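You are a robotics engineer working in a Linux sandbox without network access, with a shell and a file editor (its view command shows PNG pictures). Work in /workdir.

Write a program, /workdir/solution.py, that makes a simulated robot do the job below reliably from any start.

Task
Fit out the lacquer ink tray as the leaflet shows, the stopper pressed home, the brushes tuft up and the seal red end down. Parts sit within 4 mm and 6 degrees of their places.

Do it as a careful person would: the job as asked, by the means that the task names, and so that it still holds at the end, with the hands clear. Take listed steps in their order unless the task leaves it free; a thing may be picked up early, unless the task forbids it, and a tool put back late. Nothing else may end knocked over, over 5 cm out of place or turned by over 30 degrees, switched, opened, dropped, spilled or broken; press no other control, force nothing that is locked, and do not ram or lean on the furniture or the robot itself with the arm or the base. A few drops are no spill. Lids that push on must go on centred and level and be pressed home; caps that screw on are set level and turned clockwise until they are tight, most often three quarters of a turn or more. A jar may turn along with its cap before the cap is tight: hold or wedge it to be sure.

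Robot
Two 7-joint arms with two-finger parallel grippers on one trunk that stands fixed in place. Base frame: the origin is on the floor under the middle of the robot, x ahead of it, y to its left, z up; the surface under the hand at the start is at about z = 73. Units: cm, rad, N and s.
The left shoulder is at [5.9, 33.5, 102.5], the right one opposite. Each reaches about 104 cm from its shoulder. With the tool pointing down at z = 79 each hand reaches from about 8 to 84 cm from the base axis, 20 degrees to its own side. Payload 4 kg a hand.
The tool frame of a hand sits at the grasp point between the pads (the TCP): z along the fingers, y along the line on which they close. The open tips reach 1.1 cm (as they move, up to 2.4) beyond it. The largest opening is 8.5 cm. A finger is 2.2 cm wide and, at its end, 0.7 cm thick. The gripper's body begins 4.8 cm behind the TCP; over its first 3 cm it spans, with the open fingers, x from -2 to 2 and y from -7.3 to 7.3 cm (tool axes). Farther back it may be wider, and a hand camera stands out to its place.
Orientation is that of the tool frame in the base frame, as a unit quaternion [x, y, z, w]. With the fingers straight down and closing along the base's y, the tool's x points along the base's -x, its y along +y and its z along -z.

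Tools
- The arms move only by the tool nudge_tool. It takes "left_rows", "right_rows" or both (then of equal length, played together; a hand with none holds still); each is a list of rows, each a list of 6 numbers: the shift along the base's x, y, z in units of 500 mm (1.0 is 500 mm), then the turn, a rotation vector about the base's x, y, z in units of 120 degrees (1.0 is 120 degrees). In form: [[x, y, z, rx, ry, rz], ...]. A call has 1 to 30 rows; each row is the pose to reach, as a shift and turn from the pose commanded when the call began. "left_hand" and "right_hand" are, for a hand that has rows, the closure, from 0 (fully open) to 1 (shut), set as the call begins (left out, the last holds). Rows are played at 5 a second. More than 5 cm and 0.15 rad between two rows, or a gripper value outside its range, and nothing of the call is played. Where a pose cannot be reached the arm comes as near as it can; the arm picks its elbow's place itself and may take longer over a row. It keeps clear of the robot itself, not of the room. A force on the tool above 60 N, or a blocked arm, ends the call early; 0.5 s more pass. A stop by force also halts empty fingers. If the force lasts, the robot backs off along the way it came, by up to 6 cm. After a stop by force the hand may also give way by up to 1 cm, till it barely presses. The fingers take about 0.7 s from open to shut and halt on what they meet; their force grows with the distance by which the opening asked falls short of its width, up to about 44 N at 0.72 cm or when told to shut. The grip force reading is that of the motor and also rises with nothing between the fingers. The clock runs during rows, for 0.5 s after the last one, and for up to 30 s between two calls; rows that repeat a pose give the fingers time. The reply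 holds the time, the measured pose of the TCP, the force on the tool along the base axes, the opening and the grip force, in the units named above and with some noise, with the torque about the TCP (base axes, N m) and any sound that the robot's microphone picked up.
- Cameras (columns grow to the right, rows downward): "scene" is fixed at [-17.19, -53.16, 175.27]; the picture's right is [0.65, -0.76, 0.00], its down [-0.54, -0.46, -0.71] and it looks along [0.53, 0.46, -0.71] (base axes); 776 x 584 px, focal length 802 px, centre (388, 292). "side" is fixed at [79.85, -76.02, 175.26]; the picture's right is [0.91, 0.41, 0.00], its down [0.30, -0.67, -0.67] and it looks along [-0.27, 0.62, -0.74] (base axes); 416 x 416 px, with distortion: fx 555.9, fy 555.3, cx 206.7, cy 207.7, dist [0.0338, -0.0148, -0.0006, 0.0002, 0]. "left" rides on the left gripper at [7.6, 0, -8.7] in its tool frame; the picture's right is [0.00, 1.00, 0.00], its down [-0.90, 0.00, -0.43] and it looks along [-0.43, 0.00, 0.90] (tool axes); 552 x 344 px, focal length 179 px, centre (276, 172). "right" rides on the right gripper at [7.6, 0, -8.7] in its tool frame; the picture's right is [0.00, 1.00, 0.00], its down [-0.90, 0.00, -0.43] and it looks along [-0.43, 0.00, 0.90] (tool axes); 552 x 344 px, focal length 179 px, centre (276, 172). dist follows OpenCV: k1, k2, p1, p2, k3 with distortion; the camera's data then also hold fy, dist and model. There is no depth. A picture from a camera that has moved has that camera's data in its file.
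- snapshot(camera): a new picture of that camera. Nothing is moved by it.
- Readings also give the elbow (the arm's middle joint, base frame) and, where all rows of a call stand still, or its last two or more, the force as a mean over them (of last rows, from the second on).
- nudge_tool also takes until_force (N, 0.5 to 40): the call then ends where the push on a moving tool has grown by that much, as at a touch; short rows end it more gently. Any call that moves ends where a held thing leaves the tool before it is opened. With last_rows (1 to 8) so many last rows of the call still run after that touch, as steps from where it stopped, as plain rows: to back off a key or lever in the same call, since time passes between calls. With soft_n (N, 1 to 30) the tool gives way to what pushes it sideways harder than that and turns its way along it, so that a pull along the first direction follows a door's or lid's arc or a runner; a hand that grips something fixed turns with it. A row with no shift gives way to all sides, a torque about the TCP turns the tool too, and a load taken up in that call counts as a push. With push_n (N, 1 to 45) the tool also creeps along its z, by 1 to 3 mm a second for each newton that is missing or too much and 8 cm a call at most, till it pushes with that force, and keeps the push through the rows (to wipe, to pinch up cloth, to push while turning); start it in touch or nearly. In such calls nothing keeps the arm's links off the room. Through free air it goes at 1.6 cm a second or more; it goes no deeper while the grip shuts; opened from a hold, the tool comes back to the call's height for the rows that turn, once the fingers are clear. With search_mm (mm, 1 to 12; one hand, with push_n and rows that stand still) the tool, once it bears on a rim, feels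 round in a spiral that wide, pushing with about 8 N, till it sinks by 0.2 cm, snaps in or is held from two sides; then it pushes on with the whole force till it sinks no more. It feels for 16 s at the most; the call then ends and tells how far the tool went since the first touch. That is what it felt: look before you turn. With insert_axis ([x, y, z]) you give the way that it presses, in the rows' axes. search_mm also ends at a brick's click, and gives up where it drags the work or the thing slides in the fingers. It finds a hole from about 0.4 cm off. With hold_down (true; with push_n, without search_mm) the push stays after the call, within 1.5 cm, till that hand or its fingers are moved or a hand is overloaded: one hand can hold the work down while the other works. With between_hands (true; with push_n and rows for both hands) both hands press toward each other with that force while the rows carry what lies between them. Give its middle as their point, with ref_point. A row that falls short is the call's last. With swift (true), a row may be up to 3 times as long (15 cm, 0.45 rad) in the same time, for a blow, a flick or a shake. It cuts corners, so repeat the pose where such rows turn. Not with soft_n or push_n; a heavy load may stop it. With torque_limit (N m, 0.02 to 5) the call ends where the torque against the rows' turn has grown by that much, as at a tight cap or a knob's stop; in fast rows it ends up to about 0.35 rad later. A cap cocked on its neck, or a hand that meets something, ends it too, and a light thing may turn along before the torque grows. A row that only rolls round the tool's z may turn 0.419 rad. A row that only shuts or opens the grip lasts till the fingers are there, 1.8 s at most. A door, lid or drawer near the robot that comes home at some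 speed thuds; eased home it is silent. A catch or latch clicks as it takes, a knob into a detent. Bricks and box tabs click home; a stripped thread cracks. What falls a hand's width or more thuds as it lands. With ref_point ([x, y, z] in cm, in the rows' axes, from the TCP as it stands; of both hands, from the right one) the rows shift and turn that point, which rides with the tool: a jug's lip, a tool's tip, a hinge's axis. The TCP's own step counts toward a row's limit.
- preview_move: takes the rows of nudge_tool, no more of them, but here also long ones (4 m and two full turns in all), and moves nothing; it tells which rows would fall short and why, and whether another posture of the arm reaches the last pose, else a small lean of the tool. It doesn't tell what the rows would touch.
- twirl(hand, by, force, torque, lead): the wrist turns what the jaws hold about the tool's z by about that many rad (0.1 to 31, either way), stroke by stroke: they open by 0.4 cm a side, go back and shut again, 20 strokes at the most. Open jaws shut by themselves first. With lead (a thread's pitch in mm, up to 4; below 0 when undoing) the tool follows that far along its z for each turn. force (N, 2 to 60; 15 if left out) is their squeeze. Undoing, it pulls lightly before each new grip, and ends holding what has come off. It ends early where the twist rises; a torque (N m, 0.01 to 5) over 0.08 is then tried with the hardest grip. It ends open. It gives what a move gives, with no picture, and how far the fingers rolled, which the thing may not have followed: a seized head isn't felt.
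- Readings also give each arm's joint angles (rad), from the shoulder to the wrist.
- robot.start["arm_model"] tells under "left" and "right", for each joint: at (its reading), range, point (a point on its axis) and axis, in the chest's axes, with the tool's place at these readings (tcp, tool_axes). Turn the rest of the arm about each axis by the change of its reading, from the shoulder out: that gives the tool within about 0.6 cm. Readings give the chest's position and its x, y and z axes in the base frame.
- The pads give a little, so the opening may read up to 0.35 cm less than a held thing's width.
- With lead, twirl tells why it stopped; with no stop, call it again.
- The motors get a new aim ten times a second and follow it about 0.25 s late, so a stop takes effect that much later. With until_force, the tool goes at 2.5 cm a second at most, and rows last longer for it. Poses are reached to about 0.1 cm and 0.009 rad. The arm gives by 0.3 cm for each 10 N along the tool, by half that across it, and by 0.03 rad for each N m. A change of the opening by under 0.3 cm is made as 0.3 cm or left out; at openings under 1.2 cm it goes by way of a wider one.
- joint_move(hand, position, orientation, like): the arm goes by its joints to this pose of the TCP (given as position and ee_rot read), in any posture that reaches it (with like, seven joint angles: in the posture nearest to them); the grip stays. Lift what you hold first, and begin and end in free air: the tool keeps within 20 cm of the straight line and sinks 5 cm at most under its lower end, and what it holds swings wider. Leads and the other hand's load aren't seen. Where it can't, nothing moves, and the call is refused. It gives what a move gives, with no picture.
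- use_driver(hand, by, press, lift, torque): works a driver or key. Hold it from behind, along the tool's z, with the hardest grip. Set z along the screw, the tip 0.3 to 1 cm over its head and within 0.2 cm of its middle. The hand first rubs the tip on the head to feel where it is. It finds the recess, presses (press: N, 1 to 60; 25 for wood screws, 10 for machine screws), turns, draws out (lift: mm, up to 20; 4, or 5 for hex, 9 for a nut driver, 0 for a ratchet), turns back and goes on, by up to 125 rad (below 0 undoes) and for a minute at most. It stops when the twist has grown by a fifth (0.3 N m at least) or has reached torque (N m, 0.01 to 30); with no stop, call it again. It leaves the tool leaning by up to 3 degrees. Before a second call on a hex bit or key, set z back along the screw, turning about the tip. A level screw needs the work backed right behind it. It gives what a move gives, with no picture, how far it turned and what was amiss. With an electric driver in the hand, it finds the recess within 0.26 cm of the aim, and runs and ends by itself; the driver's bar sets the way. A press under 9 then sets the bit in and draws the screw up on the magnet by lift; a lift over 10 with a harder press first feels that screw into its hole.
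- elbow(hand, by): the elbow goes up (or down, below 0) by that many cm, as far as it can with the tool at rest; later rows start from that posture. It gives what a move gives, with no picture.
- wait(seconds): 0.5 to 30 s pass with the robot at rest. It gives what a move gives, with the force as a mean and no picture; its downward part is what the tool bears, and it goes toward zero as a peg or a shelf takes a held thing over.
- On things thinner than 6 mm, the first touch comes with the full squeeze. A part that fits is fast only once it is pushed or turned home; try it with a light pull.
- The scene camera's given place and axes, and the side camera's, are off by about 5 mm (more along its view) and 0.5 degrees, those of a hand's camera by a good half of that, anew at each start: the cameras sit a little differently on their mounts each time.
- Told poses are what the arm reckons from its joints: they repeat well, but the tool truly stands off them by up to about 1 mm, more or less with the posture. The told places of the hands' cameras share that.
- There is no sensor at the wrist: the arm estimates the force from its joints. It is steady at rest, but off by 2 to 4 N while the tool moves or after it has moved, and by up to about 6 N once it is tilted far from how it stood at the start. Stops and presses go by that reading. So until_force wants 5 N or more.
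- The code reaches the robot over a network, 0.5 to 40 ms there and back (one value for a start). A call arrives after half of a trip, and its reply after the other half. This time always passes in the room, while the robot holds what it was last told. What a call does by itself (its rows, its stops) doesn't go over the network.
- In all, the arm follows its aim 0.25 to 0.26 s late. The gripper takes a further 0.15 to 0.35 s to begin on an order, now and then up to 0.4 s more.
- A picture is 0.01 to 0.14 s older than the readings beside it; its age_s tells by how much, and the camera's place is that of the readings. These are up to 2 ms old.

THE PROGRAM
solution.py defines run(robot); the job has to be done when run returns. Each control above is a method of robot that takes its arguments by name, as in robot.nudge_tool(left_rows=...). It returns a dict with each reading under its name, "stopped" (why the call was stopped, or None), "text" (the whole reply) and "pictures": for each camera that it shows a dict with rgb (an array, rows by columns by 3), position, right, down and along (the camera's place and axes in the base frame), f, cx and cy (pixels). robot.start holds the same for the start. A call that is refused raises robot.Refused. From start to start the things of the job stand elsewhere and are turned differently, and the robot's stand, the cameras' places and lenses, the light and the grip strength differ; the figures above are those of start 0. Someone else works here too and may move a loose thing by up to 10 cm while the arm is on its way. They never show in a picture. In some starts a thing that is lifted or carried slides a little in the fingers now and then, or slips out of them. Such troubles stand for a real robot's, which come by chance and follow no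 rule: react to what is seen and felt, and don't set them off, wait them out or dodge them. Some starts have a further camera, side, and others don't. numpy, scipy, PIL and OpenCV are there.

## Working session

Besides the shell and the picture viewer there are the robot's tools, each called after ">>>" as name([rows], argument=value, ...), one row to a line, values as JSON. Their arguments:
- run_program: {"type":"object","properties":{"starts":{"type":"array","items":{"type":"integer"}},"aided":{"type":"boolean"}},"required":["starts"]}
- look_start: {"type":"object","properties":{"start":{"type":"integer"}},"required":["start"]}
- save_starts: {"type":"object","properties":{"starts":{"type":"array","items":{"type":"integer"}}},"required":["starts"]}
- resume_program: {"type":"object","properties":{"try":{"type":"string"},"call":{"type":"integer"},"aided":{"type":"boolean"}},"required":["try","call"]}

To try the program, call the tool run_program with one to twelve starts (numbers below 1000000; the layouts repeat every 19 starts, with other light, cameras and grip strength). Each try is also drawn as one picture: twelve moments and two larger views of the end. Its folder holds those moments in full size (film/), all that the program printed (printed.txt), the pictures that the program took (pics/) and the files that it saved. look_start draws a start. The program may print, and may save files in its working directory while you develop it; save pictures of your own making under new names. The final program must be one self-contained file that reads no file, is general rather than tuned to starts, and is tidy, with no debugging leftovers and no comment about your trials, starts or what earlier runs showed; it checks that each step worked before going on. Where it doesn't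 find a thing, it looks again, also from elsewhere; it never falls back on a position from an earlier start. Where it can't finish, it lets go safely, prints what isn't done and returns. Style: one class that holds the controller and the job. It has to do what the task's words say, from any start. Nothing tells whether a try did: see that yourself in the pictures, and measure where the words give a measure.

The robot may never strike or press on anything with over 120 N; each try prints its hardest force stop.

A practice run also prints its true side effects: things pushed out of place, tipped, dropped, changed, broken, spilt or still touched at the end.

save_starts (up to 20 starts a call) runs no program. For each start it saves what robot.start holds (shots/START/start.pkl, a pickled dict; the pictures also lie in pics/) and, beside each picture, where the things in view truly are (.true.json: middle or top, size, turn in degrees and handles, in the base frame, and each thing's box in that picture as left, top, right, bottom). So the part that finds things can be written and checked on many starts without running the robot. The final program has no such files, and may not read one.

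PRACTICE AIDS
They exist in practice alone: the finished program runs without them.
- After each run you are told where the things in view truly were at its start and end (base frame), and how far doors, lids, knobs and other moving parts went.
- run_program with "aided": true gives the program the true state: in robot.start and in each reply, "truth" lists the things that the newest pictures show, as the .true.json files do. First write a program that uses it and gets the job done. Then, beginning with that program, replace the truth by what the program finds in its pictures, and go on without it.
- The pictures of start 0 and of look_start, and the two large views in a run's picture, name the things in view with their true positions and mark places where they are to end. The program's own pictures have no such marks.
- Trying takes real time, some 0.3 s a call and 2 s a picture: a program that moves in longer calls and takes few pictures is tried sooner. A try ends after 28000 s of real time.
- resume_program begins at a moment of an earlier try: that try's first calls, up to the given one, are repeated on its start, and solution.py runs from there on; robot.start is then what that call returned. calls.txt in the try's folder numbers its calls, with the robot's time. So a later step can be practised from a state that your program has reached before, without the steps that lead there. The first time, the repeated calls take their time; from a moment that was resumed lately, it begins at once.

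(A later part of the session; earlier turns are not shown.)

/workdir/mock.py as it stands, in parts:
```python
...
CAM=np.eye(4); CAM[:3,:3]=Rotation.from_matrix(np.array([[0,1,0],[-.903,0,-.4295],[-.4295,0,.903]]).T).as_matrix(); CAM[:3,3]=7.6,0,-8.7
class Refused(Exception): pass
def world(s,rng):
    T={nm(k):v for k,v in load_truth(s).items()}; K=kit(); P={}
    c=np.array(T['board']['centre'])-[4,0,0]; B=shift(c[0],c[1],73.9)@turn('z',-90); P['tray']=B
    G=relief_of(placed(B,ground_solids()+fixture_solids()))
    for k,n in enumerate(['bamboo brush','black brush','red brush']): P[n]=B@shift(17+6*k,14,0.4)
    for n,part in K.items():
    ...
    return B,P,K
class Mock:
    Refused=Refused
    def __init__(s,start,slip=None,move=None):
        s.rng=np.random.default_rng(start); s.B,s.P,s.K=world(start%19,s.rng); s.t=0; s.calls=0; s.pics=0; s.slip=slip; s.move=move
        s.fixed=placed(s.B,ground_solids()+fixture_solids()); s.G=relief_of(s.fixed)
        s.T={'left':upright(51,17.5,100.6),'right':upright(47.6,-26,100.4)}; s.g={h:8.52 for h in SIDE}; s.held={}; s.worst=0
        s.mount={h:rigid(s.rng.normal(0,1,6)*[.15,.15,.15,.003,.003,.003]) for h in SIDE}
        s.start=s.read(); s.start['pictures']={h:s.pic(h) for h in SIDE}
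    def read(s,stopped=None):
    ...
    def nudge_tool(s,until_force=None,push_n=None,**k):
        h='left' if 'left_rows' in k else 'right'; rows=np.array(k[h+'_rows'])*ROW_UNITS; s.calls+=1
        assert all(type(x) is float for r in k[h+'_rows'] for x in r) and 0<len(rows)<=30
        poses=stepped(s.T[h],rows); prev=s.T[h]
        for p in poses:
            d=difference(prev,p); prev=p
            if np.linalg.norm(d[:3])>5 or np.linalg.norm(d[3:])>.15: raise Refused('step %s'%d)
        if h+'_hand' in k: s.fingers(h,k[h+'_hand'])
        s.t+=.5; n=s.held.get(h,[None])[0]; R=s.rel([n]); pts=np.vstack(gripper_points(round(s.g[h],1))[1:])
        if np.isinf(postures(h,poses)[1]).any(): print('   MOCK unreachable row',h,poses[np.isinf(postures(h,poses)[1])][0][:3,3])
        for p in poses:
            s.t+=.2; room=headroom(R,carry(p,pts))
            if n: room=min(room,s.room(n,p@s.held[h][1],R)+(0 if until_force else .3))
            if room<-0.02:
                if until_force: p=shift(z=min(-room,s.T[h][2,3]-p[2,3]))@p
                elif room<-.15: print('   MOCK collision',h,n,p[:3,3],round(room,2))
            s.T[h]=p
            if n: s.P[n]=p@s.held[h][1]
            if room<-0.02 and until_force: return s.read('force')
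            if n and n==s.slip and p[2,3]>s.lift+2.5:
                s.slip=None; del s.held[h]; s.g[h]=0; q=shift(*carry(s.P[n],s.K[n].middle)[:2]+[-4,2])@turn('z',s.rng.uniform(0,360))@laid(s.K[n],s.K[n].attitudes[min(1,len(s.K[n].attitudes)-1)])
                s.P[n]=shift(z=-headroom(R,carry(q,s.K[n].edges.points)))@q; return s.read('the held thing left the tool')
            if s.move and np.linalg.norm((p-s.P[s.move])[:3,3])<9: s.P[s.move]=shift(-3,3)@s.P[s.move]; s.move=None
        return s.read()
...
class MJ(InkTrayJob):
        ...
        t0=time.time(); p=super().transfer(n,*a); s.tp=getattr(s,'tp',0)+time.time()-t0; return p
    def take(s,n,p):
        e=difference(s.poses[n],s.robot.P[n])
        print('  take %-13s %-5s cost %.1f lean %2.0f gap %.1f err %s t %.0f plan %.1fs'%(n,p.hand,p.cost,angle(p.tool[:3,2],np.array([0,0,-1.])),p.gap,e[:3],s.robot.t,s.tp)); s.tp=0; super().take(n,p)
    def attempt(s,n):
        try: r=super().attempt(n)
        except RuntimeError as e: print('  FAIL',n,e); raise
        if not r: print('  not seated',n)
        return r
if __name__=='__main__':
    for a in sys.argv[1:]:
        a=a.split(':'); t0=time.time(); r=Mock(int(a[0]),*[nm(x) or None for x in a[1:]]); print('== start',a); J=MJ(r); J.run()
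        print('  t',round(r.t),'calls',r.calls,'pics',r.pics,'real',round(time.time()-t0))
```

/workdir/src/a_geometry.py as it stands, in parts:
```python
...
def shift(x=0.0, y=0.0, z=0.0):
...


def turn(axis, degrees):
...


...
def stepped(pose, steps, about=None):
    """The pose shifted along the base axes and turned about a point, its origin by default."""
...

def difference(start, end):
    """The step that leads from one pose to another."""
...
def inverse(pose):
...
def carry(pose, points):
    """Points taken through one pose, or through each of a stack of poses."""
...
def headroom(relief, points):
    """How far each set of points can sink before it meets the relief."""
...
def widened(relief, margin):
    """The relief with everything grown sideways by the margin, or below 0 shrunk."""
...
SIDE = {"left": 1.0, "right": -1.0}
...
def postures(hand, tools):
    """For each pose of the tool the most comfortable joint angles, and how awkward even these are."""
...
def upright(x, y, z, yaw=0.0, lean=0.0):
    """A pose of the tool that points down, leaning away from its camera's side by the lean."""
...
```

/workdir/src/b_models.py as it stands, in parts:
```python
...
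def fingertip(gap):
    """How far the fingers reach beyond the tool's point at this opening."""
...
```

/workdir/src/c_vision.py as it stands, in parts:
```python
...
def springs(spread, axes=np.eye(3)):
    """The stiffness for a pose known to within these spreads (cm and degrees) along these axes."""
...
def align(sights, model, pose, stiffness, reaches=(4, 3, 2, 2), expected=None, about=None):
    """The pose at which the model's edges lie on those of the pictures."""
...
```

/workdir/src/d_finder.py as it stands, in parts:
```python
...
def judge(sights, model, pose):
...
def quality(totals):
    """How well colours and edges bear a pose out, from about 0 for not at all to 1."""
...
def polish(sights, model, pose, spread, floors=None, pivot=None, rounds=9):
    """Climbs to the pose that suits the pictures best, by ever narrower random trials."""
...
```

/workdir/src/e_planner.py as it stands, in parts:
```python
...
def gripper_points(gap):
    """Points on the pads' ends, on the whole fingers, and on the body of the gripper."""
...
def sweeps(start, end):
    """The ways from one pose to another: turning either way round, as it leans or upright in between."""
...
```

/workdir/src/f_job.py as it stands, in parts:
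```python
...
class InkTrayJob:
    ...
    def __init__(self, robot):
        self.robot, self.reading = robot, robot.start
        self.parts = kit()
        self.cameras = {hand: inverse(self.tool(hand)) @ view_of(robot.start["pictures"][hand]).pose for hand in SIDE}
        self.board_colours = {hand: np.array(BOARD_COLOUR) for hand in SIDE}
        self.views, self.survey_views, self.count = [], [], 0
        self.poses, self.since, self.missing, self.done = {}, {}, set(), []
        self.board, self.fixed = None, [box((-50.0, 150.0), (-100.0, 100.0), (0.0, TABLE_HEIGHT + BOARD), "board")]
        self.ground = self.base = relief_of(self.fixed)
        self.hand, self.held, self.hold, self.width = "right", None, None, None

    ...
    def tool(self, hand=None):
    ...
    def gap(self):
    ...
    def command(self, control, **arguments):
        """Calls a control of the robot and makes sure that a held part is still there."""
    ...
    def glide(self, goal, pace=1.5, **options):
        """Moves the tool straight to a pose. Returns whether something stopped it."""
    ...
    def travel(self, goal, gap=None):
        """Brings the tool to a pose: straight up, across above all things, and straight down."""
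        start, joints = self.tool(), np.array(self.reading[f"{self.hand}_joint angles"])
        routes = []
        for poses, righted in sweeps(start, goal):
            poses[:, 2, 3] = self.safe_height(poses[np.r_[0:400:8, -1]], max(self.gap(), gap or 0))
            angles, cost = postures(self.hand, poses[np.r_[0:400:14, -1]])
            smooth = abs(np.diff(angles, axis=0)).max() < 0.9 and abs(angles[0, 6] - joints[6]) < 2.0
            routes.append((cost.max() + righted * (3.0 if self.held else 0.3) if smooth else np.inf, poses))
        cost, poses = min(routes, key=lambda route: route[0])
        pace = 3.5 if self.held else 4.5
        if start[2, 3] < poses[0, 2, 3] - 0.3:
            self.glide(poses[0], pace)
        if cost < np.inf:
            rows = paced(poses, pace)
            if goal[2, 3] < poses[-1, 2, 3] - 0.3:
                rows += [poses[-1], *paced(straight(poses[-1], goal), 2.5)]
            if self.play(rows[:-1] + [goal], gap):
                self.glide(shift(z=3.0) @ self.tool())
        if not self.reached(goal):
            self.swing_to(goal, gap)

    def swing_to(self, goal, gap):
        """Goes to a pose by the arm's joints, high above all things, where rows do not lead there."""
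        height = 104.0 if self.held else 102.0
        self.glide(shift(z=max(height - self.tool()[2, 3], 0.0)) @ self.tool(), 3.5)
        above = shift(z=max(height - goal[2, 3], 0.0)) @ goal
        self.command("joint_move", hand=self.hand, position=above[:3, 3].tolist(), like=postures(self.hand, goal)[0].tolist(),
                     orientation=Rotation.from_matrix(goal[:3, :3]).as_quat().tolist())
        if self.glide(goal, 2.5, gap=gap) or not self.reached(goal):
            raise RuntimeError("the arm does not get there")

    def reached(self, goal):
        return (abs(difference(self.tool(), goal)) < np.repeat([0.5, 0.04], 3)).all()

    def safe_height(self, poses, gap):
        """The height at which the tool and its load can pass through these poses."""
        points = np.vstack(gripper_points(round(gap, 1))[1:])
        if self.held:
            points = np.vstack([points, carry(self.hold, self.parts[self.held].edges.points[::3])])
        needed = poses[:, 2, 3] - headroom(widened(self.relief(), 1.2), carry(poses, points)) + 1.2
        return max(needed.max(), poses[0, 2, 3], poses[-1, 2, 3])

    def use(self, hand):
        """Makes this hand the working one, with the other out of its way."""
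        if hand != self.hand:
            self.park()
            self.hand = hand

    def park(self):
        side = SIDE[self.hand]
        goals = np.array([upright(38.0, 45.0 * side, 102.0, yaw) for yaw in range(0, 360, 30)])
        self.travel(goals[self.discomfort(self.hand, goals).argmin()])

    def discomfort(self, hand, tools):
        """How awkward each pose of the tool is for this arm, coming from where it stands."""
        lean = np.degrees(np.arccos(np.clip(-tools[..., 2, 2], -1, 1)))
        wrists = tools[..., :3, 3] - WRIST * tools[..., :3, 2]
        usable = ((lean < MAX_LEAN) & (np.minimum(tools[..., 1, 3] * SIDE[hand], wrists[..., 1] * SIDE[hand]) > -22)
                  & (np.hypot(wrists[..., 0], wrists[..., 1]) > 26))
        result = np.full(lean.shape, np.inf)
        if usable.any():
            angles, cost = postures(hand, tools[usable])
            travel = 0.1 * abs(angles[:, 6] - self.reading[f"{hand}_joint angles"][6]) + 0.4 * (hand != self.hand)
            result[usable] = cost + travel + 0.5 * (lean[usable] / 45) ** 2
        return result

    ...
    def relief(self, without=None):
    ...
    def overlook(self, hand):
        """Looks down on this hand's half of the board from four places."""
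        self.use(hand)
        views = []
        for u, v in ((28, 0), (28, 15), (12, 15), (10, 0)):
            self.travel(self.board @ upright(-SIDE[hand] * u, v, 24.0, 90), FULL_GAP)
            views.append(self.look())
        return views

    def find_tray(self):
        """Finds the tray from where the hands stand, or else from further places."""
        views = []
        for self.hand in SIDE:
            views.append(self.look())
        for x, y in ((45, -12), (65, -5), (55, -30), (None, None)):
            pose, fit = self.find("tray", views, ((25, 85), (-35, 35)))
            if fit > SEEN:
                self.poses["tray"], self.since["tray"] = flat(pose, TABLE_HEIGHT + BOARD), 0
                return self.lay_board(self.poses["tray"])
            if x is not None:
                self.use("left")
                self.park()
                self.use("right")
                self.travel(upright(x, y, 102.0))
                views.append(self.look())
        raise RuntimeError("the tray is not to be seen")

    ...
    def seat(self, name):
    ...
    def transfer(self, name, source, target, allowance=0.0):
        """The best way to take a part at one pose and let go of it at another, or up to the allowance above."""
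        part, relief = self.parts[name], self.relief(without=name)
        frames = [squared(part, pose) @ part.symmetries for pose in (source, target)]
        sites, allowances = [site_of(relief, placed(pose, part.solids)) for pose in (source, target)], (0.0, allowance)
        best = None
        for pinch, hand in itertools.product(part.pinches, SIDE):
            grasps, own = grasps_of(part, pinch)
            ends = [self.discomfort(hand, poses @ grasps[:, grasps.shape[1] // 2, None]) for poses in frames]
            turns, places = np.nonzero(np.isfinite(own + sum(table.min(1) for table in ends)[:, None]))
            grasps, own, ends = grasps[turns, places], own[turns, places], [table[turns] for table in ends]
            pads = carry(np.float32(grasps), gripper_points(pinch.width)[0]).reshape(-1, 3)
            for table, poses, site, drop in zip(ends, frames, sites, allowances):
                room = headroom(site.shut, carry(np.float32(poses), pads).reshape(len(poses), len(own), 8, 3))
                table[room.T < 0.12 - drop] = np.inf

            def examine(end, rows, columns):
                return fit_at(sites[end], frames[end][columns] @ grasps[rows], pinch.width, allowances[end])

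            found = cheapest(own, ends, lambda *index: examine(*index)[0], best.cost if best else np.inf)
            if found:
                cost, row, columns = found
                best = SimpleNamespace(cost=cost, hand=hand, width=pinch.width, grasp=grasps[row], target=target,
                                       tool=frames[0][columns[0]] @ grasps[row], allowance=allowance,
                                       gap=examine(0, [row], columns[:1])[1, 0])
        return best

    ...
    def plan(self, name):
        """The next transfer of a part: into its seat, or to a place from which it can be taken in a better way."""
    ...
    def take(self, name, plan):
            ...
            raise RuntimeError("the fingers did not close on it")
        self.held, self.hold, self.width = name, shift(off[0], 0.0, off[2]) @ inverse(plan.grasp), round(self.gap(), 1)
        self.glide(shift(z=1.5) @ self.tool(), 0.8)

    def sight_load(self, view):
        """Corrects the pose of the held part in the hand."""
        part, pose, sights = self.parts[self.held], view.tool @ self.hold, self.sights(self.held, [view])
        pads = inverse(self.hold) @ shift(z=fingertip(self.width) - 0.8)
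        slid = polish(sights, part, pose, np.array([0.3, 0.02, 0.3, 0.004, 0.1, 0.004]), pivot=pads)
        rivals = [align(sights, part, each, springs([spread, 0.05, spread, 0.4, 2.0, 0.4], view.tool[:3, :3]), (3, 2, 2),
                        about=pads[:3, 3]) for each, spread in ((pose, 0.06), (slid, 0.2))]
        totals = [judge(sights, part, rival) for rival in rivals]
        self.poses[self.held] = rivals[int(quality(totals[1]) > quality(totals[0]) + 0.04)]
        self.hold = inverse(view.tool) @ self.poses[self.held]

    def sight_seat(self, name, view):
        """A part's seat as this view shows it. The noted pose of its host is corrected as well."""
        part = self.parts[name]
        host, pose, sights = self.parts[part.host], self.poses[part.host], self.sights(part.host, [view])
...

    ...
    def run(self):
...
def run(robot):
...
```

```bash
cd /workdir && python - <<'E'
p='src/f_job.py'; s=open(p).read()
s=s.replace("reshape(len(poses), len(own), 8, 3))","reshape(len(poses), len(own), 16, 3))")
s=s.replace('''        side = SIDE[self.hand]
        goals = np.array([upright(38.0, 45.0 * side, 102.0, yaw) for yaw in range(0, 360, 30)])
        self.travel(goals[self.discomfort(self.hand, goals).argmin()])
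''','''        self.visit(upright(38.0, 45.0 * SIDE[self.hand], 102.0), spread=180)

    def visit(self, goal, gap=None, spread=30):
        """Travels to a pose, turned about the vertical by up to the spread where that suits the arm."""
        yaws = np.arange(-spread, spread + 1, 10.0)
        goals = stepped(goal, np.radians(yaws)[:, None] * (0, 0, 0, 0, 0, 1))
        self.travel(goals[(self.discomfort(self.hand, goals) + (yaws / spread) ** 2 / 2).argmin()], gap)
''')
s=s.replace("self.travel(self.board @ upright(","self.visit(self.board @ upright(").replace("self.travel(upright(x, y, 102.0))","self.visit(upright(x, y, 102.0))")
open(p,'w').write(s)
E
(timeout 560 python mock.py 0 > o1.txt 2>&1 &); timeout 560 python mock.py 18; sleep 5; cat o1.txt
```

```text
== start ['18']
   MOCK joint_move right [ 70.93  -9.93 102.  ]
   MOCK unreachable row right [ 70.93  -9.93 101.49]
   MOCK unreachable row right [70.94 -9.93 98.41]
   MOCK joint_move right [ 55.92  -7.99 102.  ]
   MOCK joint_move right [ 70.     1.64 102.  ]
   MOCK unreachable row right [ 70.     1.64 101.33]
  take short divider right cost 0.9 lean 15 gap 2.2 err [-0.02 -0.    0.03] t 86 plan 0.2s
   MOCK joint_move left [ 74.02   2.36 102.  ]
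   MOCK unreachable row left [ 74.02   2.35 101.33]
  take long divider  left  cost 1.1 lean 15 gap 2.2 err [0.01 0.   0.01] t 117 plan 0.1s
   MOCK collision left long divider [55.94  4.38 80.75] -0.17
   MOCK collision left long divider [55.94  4.38 80.74] -0.17
   MOCK collision left long divider [56.04  4.38 80.73] -0.17
   MOCK collision left long divider [55.83  4.38 80.72] -0.22
   MOCK collision left long divider [55.92  4.48 80.72] -0.19
   MOCK collision left long divider [55.93  4.28 80.7 ] -0.2
   MOCK collision left long divider [55.71  4.37 80.69] -0.24
   MOCK collision left long divider [56.01  4.48 80.68] -0.22
   MOCK collision left long divider [55.81  4.27 80.68] -0.25
   MOCK collision left long divider [56.01  4.28 80.67] -0.22
   MOCK collision left long divider [55.8   4.48 80.66] -0.26
  FAIL long divider it does not go in
  take long divider  left  cost 0.8 lean 15 gap 2.2 err [-0.47  0.11  1.01] t 179 plan 0.2s
   MOCK collision left long divider [56.06  4.44 79.19] -0.28
   MOCK collision left long divider [56.09  4.43 78.89] -0.31
   MOCK collision left long divider [56.42  4.43 78.81] -0.18
   MOCK collision left long divider [56.12  4.32 78.79] -0.17
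   MOCK collision left long divider [56.33  4.52 78.78] -0.22
   MOCK collision left long divider [56.13  4.52 78.77] -0.2
   MOCK collision left long divider [56.34  4.33 78.75] -0.25
  FAIL long divider it does not go in
  take long divider  left  cost 0.7 lean  7 gap 2.2 err [-0.13  0.06  0.51] t 259 plan 0.2s
   MOCK collision left long divider [56.    4.41 79.46] -0.66
   MOCK collision left long divider [56.    4.41 79.18] -0.93
   MOCK collision left long divider [55.99  4.41 78.86] -1.23
   MOCK collision left long divider [55.99  4.41 79.36] -0.73
   MOCK collision left long divider [55.98  4.42 78.84] -1.25
   MOCK collision left long divider [55.98  4.42 79.34] -0.75
   MOCK collision left long divider [56.08  4.41 78.83] -1.03
   MOCK collision left long divider [56.08  4.41 79.33] -0.53
   MOCK collision left long divider [55.88  4.42 78.81] -1.25
   MOCK collision left long divider [55.88  4.42 79.31] -0.75
   MOCK collision left long divider [55.97  4.52 78.8 ] -0.56
   MOCK collision left long divider [55.97  4.32 78.78] -0.57
   MOCK collision left long divider [56.16  4.41 78.77] -1.22
   MOCK collision left long divider [56.16  4.41 79.27] -0.72
   MOCK collision left long divider [55.75  4.42 78.75] -1.29
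   MOCK collision left long divider [55.75  4.42 79.25] -0.79
   MOCK collision left long divider [56.05  4.51 78.74] -1.18
   MOCK collision left long divider [56.05  4.51 79.24] -0.68
   MOCK collision left long divider [55.85  4.32 78.72] -1.3
   MOCK collision left long divider [55.85  4.32 79.22] -0.8
   MOCK collision left long divider [56.05  4.31 78.71] -1.26
   MOCK collision left long divider [56.05  4.31 79.21] -0.76
   MOCK collision left long divider [55.85  4.52 78.7 ] -1.33
   MOCK collision left long divider [55.85  4.52 79.2 ] -0.83
  FAIL long divider it does not go in
   MOCK collision left long divider [55.85  4.52 79.45] -0.58
   MOCK joint_move right [ 71.02  -9.97 102.  ]
   MOCK unreachable row right [ 71.02  -9.97 101.49]
   MOCK unreachable row right [71.02 -9.98 98.42]
   MOCK joint_move right [ 56.02  -8.01 102.  ]
   MOCK joint_move right [ 71.02  -9.97 102.  ]
   MOCK unreachable row right [ 71.02  -9.97 101.49]
   MOCK unreachable row right [71.02 -9.98 98.42]
   MOCK joint_move right [ 56.02  -8.01 102.  ]
   MOCK unreachable row right [74.95 -6.39 94.43]
   MOCK unreachable row right [ 74.95  -6.39 102.  ]
   MOCK joint_move right [ 38. -45. 102.]
   MOCK joint_move right [ 71.02  -9.97 102.  ]
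   MOCK unreachable row right [ 71.02  -9.97 101.49]
   MOCK unreachable row right [71.02 -9.98 98.42]
   MOCK joint_move right [ 56.02  -8.01 102.  ]
   MOCK joint_move right [ 77.11   6.08 102.  ]
   MOCK unreachable row right [ 77.11   6.08 101.37]
   MOCK unreachable row right [77.11  6.08 90.38]
   MOCK unreachable row right [ 77.11   6.08 102.  ]
   MOCK joint_move right [ 38. -45. 102.]
   MOCK joint_move left [ 79.28   5.96 102.  ]
   MOCK unreachable row left [ 79.28   5.96 101.47]
   MOCK unreachable row left [79.28  5.96 98.89]
   MOCK joint_move left [ 76.04   8.32 102.  ]
   MOCK unreachable row left [ 76.04   8.32 101.43]
   MOCK unreachable row left [76.05  8.32 97.9 ]
   MOCK unreachable row left [76.05  8.32 98.41]
   MOCK joint_move left [ 55.94  29.99 102.  ]
   MOCK joint_move right [ 71.02  -9.97 102.  ]
   MOCK unreachable row right [ 71.02  -9.97 101.49]
   MOCK unreachable row right [71.02 -9.98 98.42]
   MOCK joint_move right [ 56.02  -8.01 102.  ]
  FAIL long divider the fingers cannot take it where it lies
   MOCK joint_move right [ 72.06  -5.94 102.  ]
   MOCK unreachable row right [ 72.06  -5.94 101.43]
   MOCK unreachable row right [72.05 -5.94 88.62]
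   MOCK unreachable row right [72.05 -5.94 90.26]
   MOCK joint_move right [ 77.42  -7.19 102.  ]
   MOCK unreachable row right [ 77.42  -7.19 101.47]
   MOCK unreachable row right [70.21 -5.87 94.7 ]
   MOCK unreachable row right [ 70.21  -5.87 102.  ]
   MOCK joint_move right [ 38. -45. 102.]
   MOCK joint_move right [ 71.02  -9.97 102.  ]
   MOCK unreachable row right [ 71.02  -9.97 101.49]
   MOCK unreachable row right [71.02 -9.98 98.42]
   MOCK joint_move right [ 56.02  -8.01 102.  ]
   MOCK unreachable row right [79.02 -4.27 98.89]
   MOCK joint_move right [ 71.68   0.45 102.  ]
   MOCK unreachable row right [ 71.68   0.45 101.38]
   MOCK unreachable row right [71.68  0.46 90.58]
   MOCK unreachable row right [ 71.68   0.46 102.  ]
   MOCK joint_move right [ 38. -45. 102.]
   MOCK joint_move right [ 71.02  -9.97 102.  ]
   MOCK unreachable row right [ 71.02  -9.97 101.49]
   MOCK unreachable row right [71.02 -9.98 98.42]
   MOCK joint_move right [ 56.02  -8.01 102.  ]
   MOCK joint_move right [ 72.59  -1.27 102.  ]
   MOCK joint_move right [ 77.64  -5.32 102.  ]
   MOCK unreachable row right [73.29 -3.59 94.43]
   MOCK unreachable row right [ 73.29  -3.59 102.  ]
   MOCK joint_move right [ 38. -45. 102.]
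   MOCK joint_move right [ 71.02  -9.97 102.  ]
   MOCK unreachable row right [ 71.02  -9.97 101.49]
   MOCK unreachable row right [71.02 -9.98 98.42]
   MOCK joint_move right [ 56.02  -8.01 102.  ]
   MOCK unreachable row right [71.96 -0.69 94.41]
   MOCK unreachable row right [ 71.96  -0.69 102.  ]
   MOCK joint_move right [ 38. -45. 102.]
   MOCK joint_move right [ 71.02  -9.97 102.  ]
   MOCK unreachable row right [ 71.02  -9.97 101.49]
   MOCK unreachable row right [71.02 -9.98 98.42]
   MOCK joint_move right [ 56.02  -8.01 102.  ]
   MOCK joint_move right [ 72.87   1.19 102.  ]
   MOCK joint_move right [ 78.31  -6.02 102.  ]
   MOCK unreachable row right [ 78.31  -6.02 101.47]
   MOCK unreachable row right [71.05 -0.61 94.4 ]
   MOCK unreachable row right [ 71.05  -0.61 102.  ]
   MOCK joint_move right [ 38. -45. 102.]
   MOCK joint_move right [ 71.02  -9.97 102.  ]
   MOCK unreachable row right [ 71.02  -9.97 101.49]
   MOCK unreachable row right [71.02 -9.98 98.42]
   MOCK joint_move right [ 56.02  -8.01 102.  ]
   MOCK unreachable row right [74.97 -5.6  94.42]
   MOCK unreachable row right [ 74.97  -5.6  102.  ]
   MOCK joint_move right [ 38. -45. 102.]
   MOCK joint_move right [ 71.02  -9.97 102.  ]
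   MOCK unreachable row right [ 71.02  -9.97 101.49]
   MOCK unreachable row right [71.02 -9.98 98.42]
   MOCK joint_move right [ 56.02  -8.01 102.  ]
   MOCK unreachable row right [74.96 -5.92 94.43]
   MOCK unreachable row right [ 74.96  -5.92 102.  ]
   MOCK joint_move right [ 38. -45. 102.]
   MOCK joint_move right [ 71.02  -9.97 102.  ]
   MOCK unreachable row right [ 71.02  -9.97 101.49]
   MOCK unreachable row right [71.02 -9.98 98.42]
   MOCK joint_move right [ 56.02  -8.01 102.  ]
   MOCK joint_move right [ 77.14   3.24 102.  ]
   MOCK unreachable row right [ 77.14   3.24 101.37]
   MOCK unreachable row right [77.14  3.24 94.27]
   MOCK unreachable row right [ 77.14   3.24 102.  ]
   MOCK joint_move right [ 38. -45. 102.]
   MOCK joint_move left [ 79.28   3.24 102.  ]
   MOCK unreachable row left [ 79.28   3.24 101.47]
   MOCK unreachable row left [79.28  3.24 95.75]
   MOCK joint_move left [ 76.05   5.6  102.  ]
   MOCK unreachable row left [ 76.05   5.6  101.43]
   MOCK unreachable row left [76.04  5.6  96.98]
   MOCK unreachable row left [76.04  5.6  98.41]
   MOCK joint_move left [ 55.94  29.99 102.  ]
   MOCK joint_move right [ 71.02  -9.97 102.  ]
   MOCK unreachable row right [ 71.02  -9.97 101.49]
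   MOCK unreachable row right [71.02 -9.98 98.42]
   MOCK joint_move right [ 56.02  -8.01 102.  ]
   MOCK unreachable row right [71.96 -0.72 94.4 ]
   MOCK unreachable row right [ 71.96  -0.72 102.  ]
   MOCK joint_move right [ 38. -45. 102.]
   MOCK joint_move right [ 71.02  -9.97 102.  ]
   MOCK unreachable row right [ 71.02  -9.97 101.49]
   MOCK unreachable row right [71.02 -9.98 98.42]
   MOCK joint_move right [ 56.02  -8.01 102.  ]
   MOCK joint_move right [ 74.04  -8.36 102.  ]
   MOCK unreachable row right [ 74.04  -8.36 101.41]
   MOCK unreachable row right [74.05 -8.36 82.05]
   MOCK unreachable row right [74.05 -8.36 90.25]
   MOCK joint_move right [ 79.24  -7.45 102.  ]
   MOCK unreachable row right [ 79.24  -7.45 101.47]
   MOCK unreachable row right [71.98 -2.04 94.4 ]
   MOCK unreachable row right [ 71.98  -2.04 102.  ]
   MOCK joint_move right [ 38. -45. 102.]
   MOCK joint_move right [ 71.02  -9.97 102.  ]
   MOCK unreachable row right [ 71.02  -9.97 101.49]
   MOCK unreachable row right [71.02 -9.98 98.42]
   MOCK joint_move right [ 56.02  -8.01 102.  ]
  FAIL long divider it is not to be found
   MOCK unreachable row right [71.96 -0.82 94.4 ]
   MOCK unreachable row right [ 71.96  -0.82 102.  ]
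   MOCK joint_move right [ 38. -45. 102.]
   MOCK joint_move right [ 71.02  -9.97 102.  ]
   MOCK unreachable row right [ 71.02  -9.97 101.49]
   MOCK unreachable row right [71.02 -9.98 98.42]
   MOCK joint_move right [ 56.02  -8.01 102.  ]
   MOCK joint_move right [ 74.04  -8.64 102.  ]
   MOCK unreachable row right [ 74.04  -8.64 101.41]
   MOCK unreachable row right [74.04 -8.65 82.08]
   MOCK unreachable row right [74.04 -8.65 90.26]
   MOCK joint_move right [ 79.23  -7.73 102.  ]
   MOCK unreachable row right [ 79.24  -7.73 101.47]
   MOCK unreachable row right [79.24 -7.73 99.18]
   MOCK joint_move right [ 77.34  -4.53 102.  ]
   MOCK unreachable row right [ 77.34  -4.53 101.47]
   MOCK unreachable row right [77.34 -4.54 90.54]
   MOCK unreachable row right [ 77.34  -4.54 102.  ]
   MOCK joint_move right [ 38. -45. 102.]
   MOCK joint_move right [ 71.02  -9.97 102.  ]
   MOCK unreachable row right [ 71.02  -9.97 101.49]
   MOCK unreachable row right [71.02 -9.98 98.42]
   MOCK joint_move right [ 56.02  -8.01 102.  ]
  FAIL long divider the fingers cannot take it where it lies
Stopped (long divider: the fingers cannot take it where it lies).
Not done: long divider, inkstone, rest, pot, dropper, lid, stopper, ink stick, stand, bamboo brush, black brush, red brush, seal
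  t 1348 calls 547 pics 260 real 146
== start ['0']
   MOCK joint_move right [ 65.   7. 102.]
   MOCK unreachable row right [ 65.     7.   101.33]
  take short divider right cost 0.7 lean  0 gap 2.2 err [-0.02  0.    0.02] t 72 plan 0.2s
   MOCK joint_move right [ 69.86   7.03 102.  ]
   MOCK joint_move right [ 69.     6.63 102.  ]
   MOCK unreachable row right [ 69.     6.63 101.33]
  take long divider  right cost 1.0 lean 15 gap 2.2 err [0.01 0.   0.  ] t 107 plan 0.2s
   MOCK unreachable row right [52.01  9.42 98.08]
   MOCK unreachable row right [ 52.01   9.42 102.  ]
   MOCK joint_move right [ 38. -45. 102.]
  take inkstone      left  cost 2.7 lean  0 gap 7.2 err [-0.    0.    0.02] t 146 plan 0.3s
  FAIL inkstone it does not go in
  take inkstone      left  cost 2.5 lean  0 gap 7.2 err [ 0.   -0.01  0.02] t 205 plan 0.2s
  FAIL inkstone it does not go in
  take inkstone      left  cost 2.5 lean  0 gap 7.2 err [ 0.01 -0.01  0.02] t 261 plan 0.2s
  FAIL inkstone it does not go in
  take inkstone      left  cost 2.5 lean  0 gap 7.2 err [-0.01 -0.01  0.02] t 316 plan 0.2s
  FAIL inkstone it does not go in
  take inkstone      left  cost 2.5 lean  0 gap 7.2 err [ 0.01 -0.01  0.02] t 371 plan 0.2s
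  FAIL inkstone it does not go in
  take inkstone      left  cost 2.5 lean  0 gap 7.2 err [-0.01 -0.01  0.01] t 427 plan 0.2s
  FAIL inkstone it does not go in
Stopped (inkstone: it does not go in).
Not done: inkstone, rest, pot, dropper, lid, stopper, ink stick, stand, bamboo brush, black brush, red brush, seal
  t 480 calls 361 pics 126 real 78
```

```bash
cd /workdir && python - <<'E'
p='src/f_job.py'; s=open(p).read()
old=s[s.index("    def visit(self"):s.index("    def discomfort")]
new='''    def visit(self, goal, gap=None, spread=30):
        """Travels to a pose, turned by up to the spread or leaning forward where that suits the arm."""
        turns = np.array([(yaw, lean) for yaw in range(-spread, spread + 1, 10) for lean in (0, 10, 20, 30)])
        goals = np.array([stepped(goal, difference(np.eye(4), turn("y", -lean) @ turn("z", yaw))) for yaw, lean in turns])
        self.travel(goals[(self.discomfort(self.hand, goals) + ((turns / (spread, 30)) ** 2).sum(1) / 2).argmin()], gap)

'''
s=s.replace(old,new)
s=s.replace('''            poses[:, 2, 3] = self.safe_height(poses[np.r_[0:400:8, -1]], max(self.gap(), gap or 0))
''','''            poses[:, 2, 3] = self.safe_heights(poses, max(self.gap(), gap or 0))
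''')
old=s[s.index("    def safe_height("):s.index("    def use(")]
new='''    def safe_heights(self, poses, gap):
        """The heights at which the tool and its load can pass through these poses: rising early, sinking late."""
        points = np.vstack(gripper_points(round(gap, 1))[1:])
        if self.held:
            points = np.vstack([points, carry(self.hold, self.parts[self.held].edges.points[::3])])
        some = np.r_[0:len(poses):6, len(poses) - 1]
        needed = poses[some, 2, 3] - headroom(widened(self.relief(), 1.2), carry(poses[some], points)) + 1.2
        way = np.linalg.norm(poses[:, :2, 3] - poses[0, :2, 3], axis=1)
        ramps = needed - 0.6 * np.maximum(abs(way[:, None] - way[some]) - 6.0, 0)
        return np.maximum(ramps.max(1), poses[:, 2, 3])

'''
s=s.replace(old,new)
old=s[s.index("    def swing_to("):s.index("    def reached(")]
new='''    def swing_to(self, goal, gap):
        """Goes to a pose by the arm's joints, as high as the arm reaches, where rows do not lead there."""
        def raised(pose):
            poses = stepped(pose, np.arange(max(104.0 - pose[2, 3], 0.0), -1.0, -1.0)[:, None] * (0, 0, 1, 0, 0, 0))
            return poses[np.isfinite(postures(self.hand, poses)[1]).argmax()]

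        self.glide(raised(self.tool()), 3.5)
        self.command("joint_move", hand=self.hand, position=raised(goal)[:3, 3].tolist(),
                     orientation=Rotation.from_matrix(goal[:3, :3]).as_quat().tolist(),
                     like=postures(self.hand, goal)[0].tolist())
        if self.glide(goal, 2.5, gap=gap) or not self.reached(goal):
            raise RuntimeError("the arm does not get there")

'''
s=s.replace(old,new)
s=s.replace('''        self.held, self.hold, self.width = name, shift(off[0], 0.0, off[2]) @ inverse(plan.grasp), round(self.gap(), 1)
''','''        self.held, self.width = name, round(self.gap(), 1)
        self.hold = self.grasp = shift(off[0], 0.0, off[2]) @ inverse(plan.grasp)
''')
s=s.replace('self.hand, self.held, self.hold, self.width = "right", None, None, None','self.hand, self.held, self.width, self.grasp, self.hold = "right", None, None, None, None')
old=s[s.index("    def sight_load("):s.index("    def sight_seat(")]
new='''    def sight_load(self, view):
        """Corrects the pose of the held part in the hand, by much only where it has clearly slid."""
        part, pose, sights = self.parts[self.held], view.tool @ self.grasp, self.sights(self.held, [view])
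        pads = inverse(self.grasp) @ shift(z=fingertip(self.width) - 0.8)
        slid = polish(sights, part, pose, np.array([0.3, 0.02, 0.3, 0.004, 0.1, 0.004]), pivot=pads)
        rivals = [align(sights, part, each, springs([spread, 0.05, spread, 0.4, 2.0, 0.4], view.tool[:3, :3]), (3, 2, 2),
                        about=pads[:3, 3]) for each, spread in ((pose, 0.06), (slid, 0.2))]
        fits = [quality(judge(sights, part, rival)) for rival in rivals]
        self.poses[self.held] = rivals[int(fits[1] > fits[0] + 0.05)]
        self.hold = inverse(view.tool) @ self.poses[self.held]
        if fits[1] > fits[0] + 0.05:
            self.grasp = self.hold

'''
s=s.replace(old,new)
open(p,'w').write(s)

p='mock.py'; s=open(p).read()
s=s.replace("class Refused(Exception): pass","""class Refused(Exception): pass
import builtins; seen={}
def print(*a):
    k=tuple(str(x) for x in a[:3]) if 'MOCK' in a[0] else None; seen[k]=seen.get(k,0)+1
    if k is None or seen[k]<3: builtins.print(*a,flush=True)
""")
s=s.replace("        s.t+=.5; n=s.held","        if until_force and h in s.held and V: m=s.held[h][0]; print('      off',(s.P[m]-s.seat(m))[:3,3],s.P[m][:2,2]*57)\n        s.t+=.5; n=s.held")
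s=s.replace("class Mock:","V=os.environ.get('V')\nclass Mock:")
s=s.replace("except RuntimeError as e: print('  FAIL',n,e); raise","except RuntimeError as e:\n            print('  FAIL',n,e); s.fails=getattr(s,'fails',0)+1\n            if s.fails>2: raise KeyboardInterrupt\n            raise")
s=s.replace("J=MJ(r); J.run()","J=MJ(r); seen.clear()\n        try: J.run()\n        except KeyboardInterrupt: pass")
open(p,'w').write(s)
E
(V=1 timeout 560 python mock.py 0 > o1.txt 2>&1 &); V=1 timeout 560 python mock.py 18 2>&1 | head -24; sleep 5; head -20 o1.txt
```

```text
== start ['18']
   MOCK joint_move right [70.01  1.64 94.  ]
  take short divider right cost 0.9 lean 15 gap 2.2 err [-0.01 -0.    0.01] t 59 plan 0.2s
      off [-0.01  0.    1.72] [-0.12 -0.28]
  take long divider  left  cost 1.2 lean 15 gap 2.2 err [-0.02 -0.01  0.01] t 82 plan 0.2s
   MOCK joint_move left [74.02  2.38 85.  ]
      off [-0.01 -0.    1.71] [0.14 0.03]
  take inkstone      left  cost 2.7 lean  0 gap 7.2 err [0.02 0.02 0.01] t 110 plan 0.3s
      off [-0.02  0.01  1.69] [0.39 0.12]
  take rest          left  cost 4.4 lean  0 gap 7.2 err [-0.01  0.01 -0.02] t 141 plan 0.6s
      off [-0.01  0.    1.71] [-0.24 -0.14]
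   MOCK fell rest 0.62
  take pot           right cost 1.4 lean  0 gap 6.8 err [0.02 0.01 0.02] t 162 plan 1.7s
      off [-0.01 -0.    1.71] [ 0.05 -0.01]
  take dropper       left  cost 1.8 lean  0 gap 3.2 err [-0.01  0.02 -0.02] t 186 plan 0.2s
      off [0.   0.01 1.7 ] [-0.02 -0.02]
  take lid           right cost 1.1 lean  0 gap 3.1 err [ 0.01 -0.01  0.02] t 210 plan 0.2s
      off [ 0.02 -0.01  0.79] [ 0.53 -0.43]
  take stopper       right cost 3.5 lean 37 gap 2.9 err [0.   0.01 0.  ] t 242 plan 0.2s
   MOCK joint_move right [ 60.08   1.18 104.  ]
      off [ 0.03 -0.02  1.2 ] [-0.66  0.04]
   MOCK joint_move right [ 61.74   1.19 103.  ]
  take ink stick     left  cost 1.5 lean  5 gap 3.8 err [-0.01  0.02 -0.01] t 307 plan 0.2s
      off [-0.04 -0.01  0.77] [0.63 0.3 ]
== start ['0']
   MOCK joint_move right [ 67.08   7.56 104.  ]
   MOCK joint_move right [65.  7. 86.]
  take short divider right cost 0.7 lean  0 gap 2.2 err [-0.01 -0.   -0.  ] t 63 plan 0.2s
      off [ 0.01 -0.02  1.69] [-0.03  0.33]
   MOCK joint_move right [ 69.86   7.03 104.  ]
   MOCK joint_move right [69.    6.63 90.  ]
  take long divider  right cost 1.0 lean 15 gap 2.2 err [ 0.01  0.01 -0.01] t 96 plan 0.2s
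      off [-0.02 -0.01  1.69] [ 0.37 -0.06]
  take inkstone      left  cost 2.7 lean  0 gap 7.2 err [0.   0.   0.02] t 126 plan 0.3s
      off [-0.   -0.    1.71] [0.08 0.01]
  take rest          left  cost 3.6 lean  0 gap 7.2 err [-0.01  0.    0.01] t 149 plan 1.0s
      off [0.01 0.   1.72] [-0.22 -0.07]
   MOCK fell rest 0.64
  take pot           left  cost 1.6 lean  0 gap 6.8 err [-0.01 -0.    0.01] t 168 plan 2.0s
      off [ 0.   -0.    1.69] [ 0.01 -0.  ]
  take dropper       left  cost 1.8 lean  0 gap 3.2 err [-0.01 -0.01  0.  ] t 186 plan 0.2s
  FAIL dropper the fingers met something on their way down
  take dropper       left  cost 1.8 lean  0 gap 3.2 err [-0.   -0.01  0.01] t 195 plan 0.2s
  FAIL dropper the fingers met something on their way down
```

```bash
cd /workdir && python - <<'E'
p='mock.py'; s=open(p).read()
s=s.replace("    def take(s,n,p):","""    def swing_to(s,goal,gap):
        start=s.t0; print('   swing',s.hand,start[:3,3],start[:3,2],'->',goal[:3,3],goal[:3,2],postures(s.hand,start)[0][4:],postures(s.hand,goal)[0][4:])
        if V:
          for poses,r in sweeps(start,goal):
            poses[:,2,3]=s.safe_heights(poses,max(s.gap(),gap or 0)); a,c=postures(s.hand,poses[np.r_[0:400:14,-1]])
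            print('      ',r,'zmax %.0f'%poses[:,2,3].max(),''.join('x' if np.isinf(x) else str(min(int(x),9)) for x in c),abs(np.diff(a,axis=0)).max(0))
        super().swing_to(goal,gap)
    def travel(s,*a): s.t0=s.tool(); super().travel(*a)
    def take(s,n,p):""")
s=s.replace("        if until_force and h in s.held and V:","        if until_force and h in s.held and V=='2':")
open(p,'w').write(s)
E
(V=1 timeout 560 python mock.py 0 > o1.txt 2>&1 &); V=1 timeout 560 python mock.py 18 2>&1 | grep -v "MOCK joint" | tail -38; sleep 5; head -14 o1.txt
```

```text
       1.0 zmax 80 0000xxxxxxxxxxxxxxxxxxxxxxxx00 [0.09 0.09 0.71 0.27 0.67 0.2  6.17]
       0.0 zmax 80 0xxxxxxxxxxxxxxxxxx00000000000 [0.1  0.09 0.71 0.22 0.7  0.15 0.2 ]
       1.0 zmax 80 0xxxxxxxxxxxxxxxxxxxxxxxx00000 [0.1  0.07 0.71 0.22 0.66 0.19 0.17]
  take inkstone      left  cost 2.7 lean  0 gap 7.2 err [0.02 0.02 0.01] t 110 plan 0.3s
  take rest          left  cost 4.4 lean  0 gap 7.2 err [-0.01  0.01 -0.02] t 141 plan 0.7s
   MOCK fell rest 0.62
  take pot           right cost 1.4 lean  0 gap 6.8 err [0.02 0.01 0.02] t 162 plan 1.8s
  take dropper       left  cost 1.8 lean  0 gap 3.2 err [-0.01  0.02 -0.02] t 186 plan 0.2s
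  take lid           right cost 1.1 lean  0 gap 3.1 err [ 0.01 -0.01  0.02] t 210 plan 0.3s
  take stopper       right cost 3.5 lean 37 gap 2.9 err [0.   0.01 0.  ] t 242 plan 0.2s
   swing right [42.14 14.18 77.62] [ 0.6   0.01 -0.8 ] -> [60.08  1.18 83.13] [ 0.87  0.   -0.5 ] [1.3  0.79 1.35] [-1.04 -1.14  0.52]
       0.0 zmax 83 000000000000000000000000000000 [0.57 0.17 1.1  0.08 2.69 2.05 5.44]
       1.0 zmax 83 000000000000000000000000000000 [0.52 0.21 1.23 0.14 2.56 1.81 5.43]
       0.0 zmax 83 000000000000000000000000000000 [0.6  0.32 1.06 0.13 0.63 0.85 0.74]
       1.0 zmax 83 000000000000000000000000000000 [0.2  0.08 0.23 0.16 2.43 1.12 2.39]
   swing right [60.1   1.49 83.71] [ 0.86 -0.16 -0.49] -> [61.74  1.19 83.45] [ 0.  0. -1.] [-1.21 -1.36  0.65] [0.36 1.27 0.58]
       0.0 zmax 84 000000000000000000000000000000 [0.15 0.09 0.22 0.06 2.86 0.92 2.89]
       1.0 zmax 84 000000000000000000000000000000 [0.32 0.18 0.65 0.18 2.61 1.71 2.81]
       0.0 zmax 84 0000000xxxxxxxxxxxxx0000000000 [0.23 0.16 0.71 0.4  2.73 2.63 6.12]
       1.0 zmax 84 000000000000000000000000000000 [0.47 0.16 1.37 0.2  2.61 2.38 5.52]
  take ink stick     left  cost 1.5 lean  5 gap 3.8 err [-0.01  0.02 -0.01] t 307 plan 0.2s
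  take stand         left  cost 1.3 lean  0 gap 5.4 err [0.   0.01 0.01] t 327 plan 0.3s
   swing left [56.02 -4.49 82.67] [-0.01  0.   -1.  ] -> [ 68.47 -14.55  88.31] [ 0.62 -0.17 -0.77] [ 0.37  1.18 -0.85] [1.16 0.69 1.87]
       0.0 zmax 88 000000000000000000000000000000 [0.39 0.09 0.87 0.06 1.45 0.08 5.16]
       1.0 zmax 88 0000000000000000xxxxxxxx100000 [0.23 0.13 1.63 0.3  1.6  0.26 5.85]
       0.0 zmax 96 000000xxxxxxxxxxxxxxxxx0000000 [0.12 0.1  0.74 0.25 0.7  0.19 0.19]
       1.0 zmax 96 000000000000xxxxxxxxxxxxxx0000 [0.06 0.16 0.73 0.44 0.76 0.31 0.18]
  take bamboo brush  left  cost 1.5 lean 30 gap 2.8 err [-0.02  0.    0.  ] t 352 plan 0.4s
  take black brush   left  cost 1.3 lean 30 gap 2.6 err [ 0.01 -0.01 -0.01] t 372 plan 0.3s
   swing right [ 68.16 -26.47  86.8 ] [ 0.62 -0.17 -0.77] -> [ 69.66 -26.4   84.24] [ 0.25 -0.43 -0.87] [-1.41 -0.79 -1.9 ] [ 0.98  1.15 -1.93]
       0.0 zmax 93 000000000000000000000000000000 [0.71 0.2  1.29 0.08 1.36 0.14 5.19]
       1.0 zmax 93 000000000000000000000000000000 [0.58 0.2  1.65 0.14 1.32 0.28 5.53]
       0.0 zmax 93 000000000000000000000000000000 [0.11 0.08 0.25 0.11 0.17 0.25 0.21]
       1.0 zmax 93 000000000000000000000000000000 [0.13 0.09 0.25 0.19 0.22 0.29 0.24]
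  take red brush     right cost 1.0 lean 30 gap 2.4 err [-0.    0.01  0.  ] t 414 plan 0.9s
  take seal          right cost 1.2 lean 15 gap 3.2 err [-0.    0.02 -0.  ] t 438 plan 0.6s
The ink tray is fitted out.
  t 463 calls 240 pics 90 real 73
== start ['0']
   swing right [47.79  6.9  85.9 ] [ 0. -0. -1.] -> [67.08  7.56 80.59] [ 0.62  0.17 -0.77] [ 0.38  1.12 -0.84] [-1.45 -0.68 -1.69]
       0.0 zmax 86 000000000000000000000000000000 [0.41 0.18 0.83 0.05 2.91 0.91 4.76]
       1.0 zmax 86 000000000000000000000000000000 [0.49 0.13 1.2  0.15 2.66 1.07 5.42]
       0.0 zmax 86 000000000000000000000000000000 [0.23 0.09 0.4  0.08 2.83 1.15 3.16]
       1.0 zmax 86 000000000000000000000000000000 [0.22 0.09 0.4  0.15 2.64 1.16 3.36]
   MOCK joint_move right [ 67.08   7.56 104.  ]
   swing right [67.09  7.56 80.59] [ 0.62  0.16 -0.77] -> [65.   7.  79.6] [-0. -0. -1.] [-1.45 -0.68 -1.69] [ 0.35  1.44 -2.25]
       0.0 zmax 81 000000000000000000000000000000 [0.46 0.14 1.01 0.05 2.83 1.07 5.23]
       1.0 zmax 81 0000000xxxxxxx0000000000000000 [0.21 0.1  1.26 0.3  2.63 1.23 5.95]
       0.0 zmax 81 0000000xxxxxxxxxxxxxxxxx000000 [0.27 0.15 0.71 0.41 2.71 1.26 3.18]
       1.0 zmax 81 000000xxxxxxxx0000000000000000 [0.25 0.08 0.72 0.21 2.43 1.29 3.47]
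   MOCK joint_move right [65.  7. 86.]
  take short divider right cost 0.7 lean  0 gap 2.2 err [-0.01 -0.   -0.  ] t 63 plan 0.2s
```

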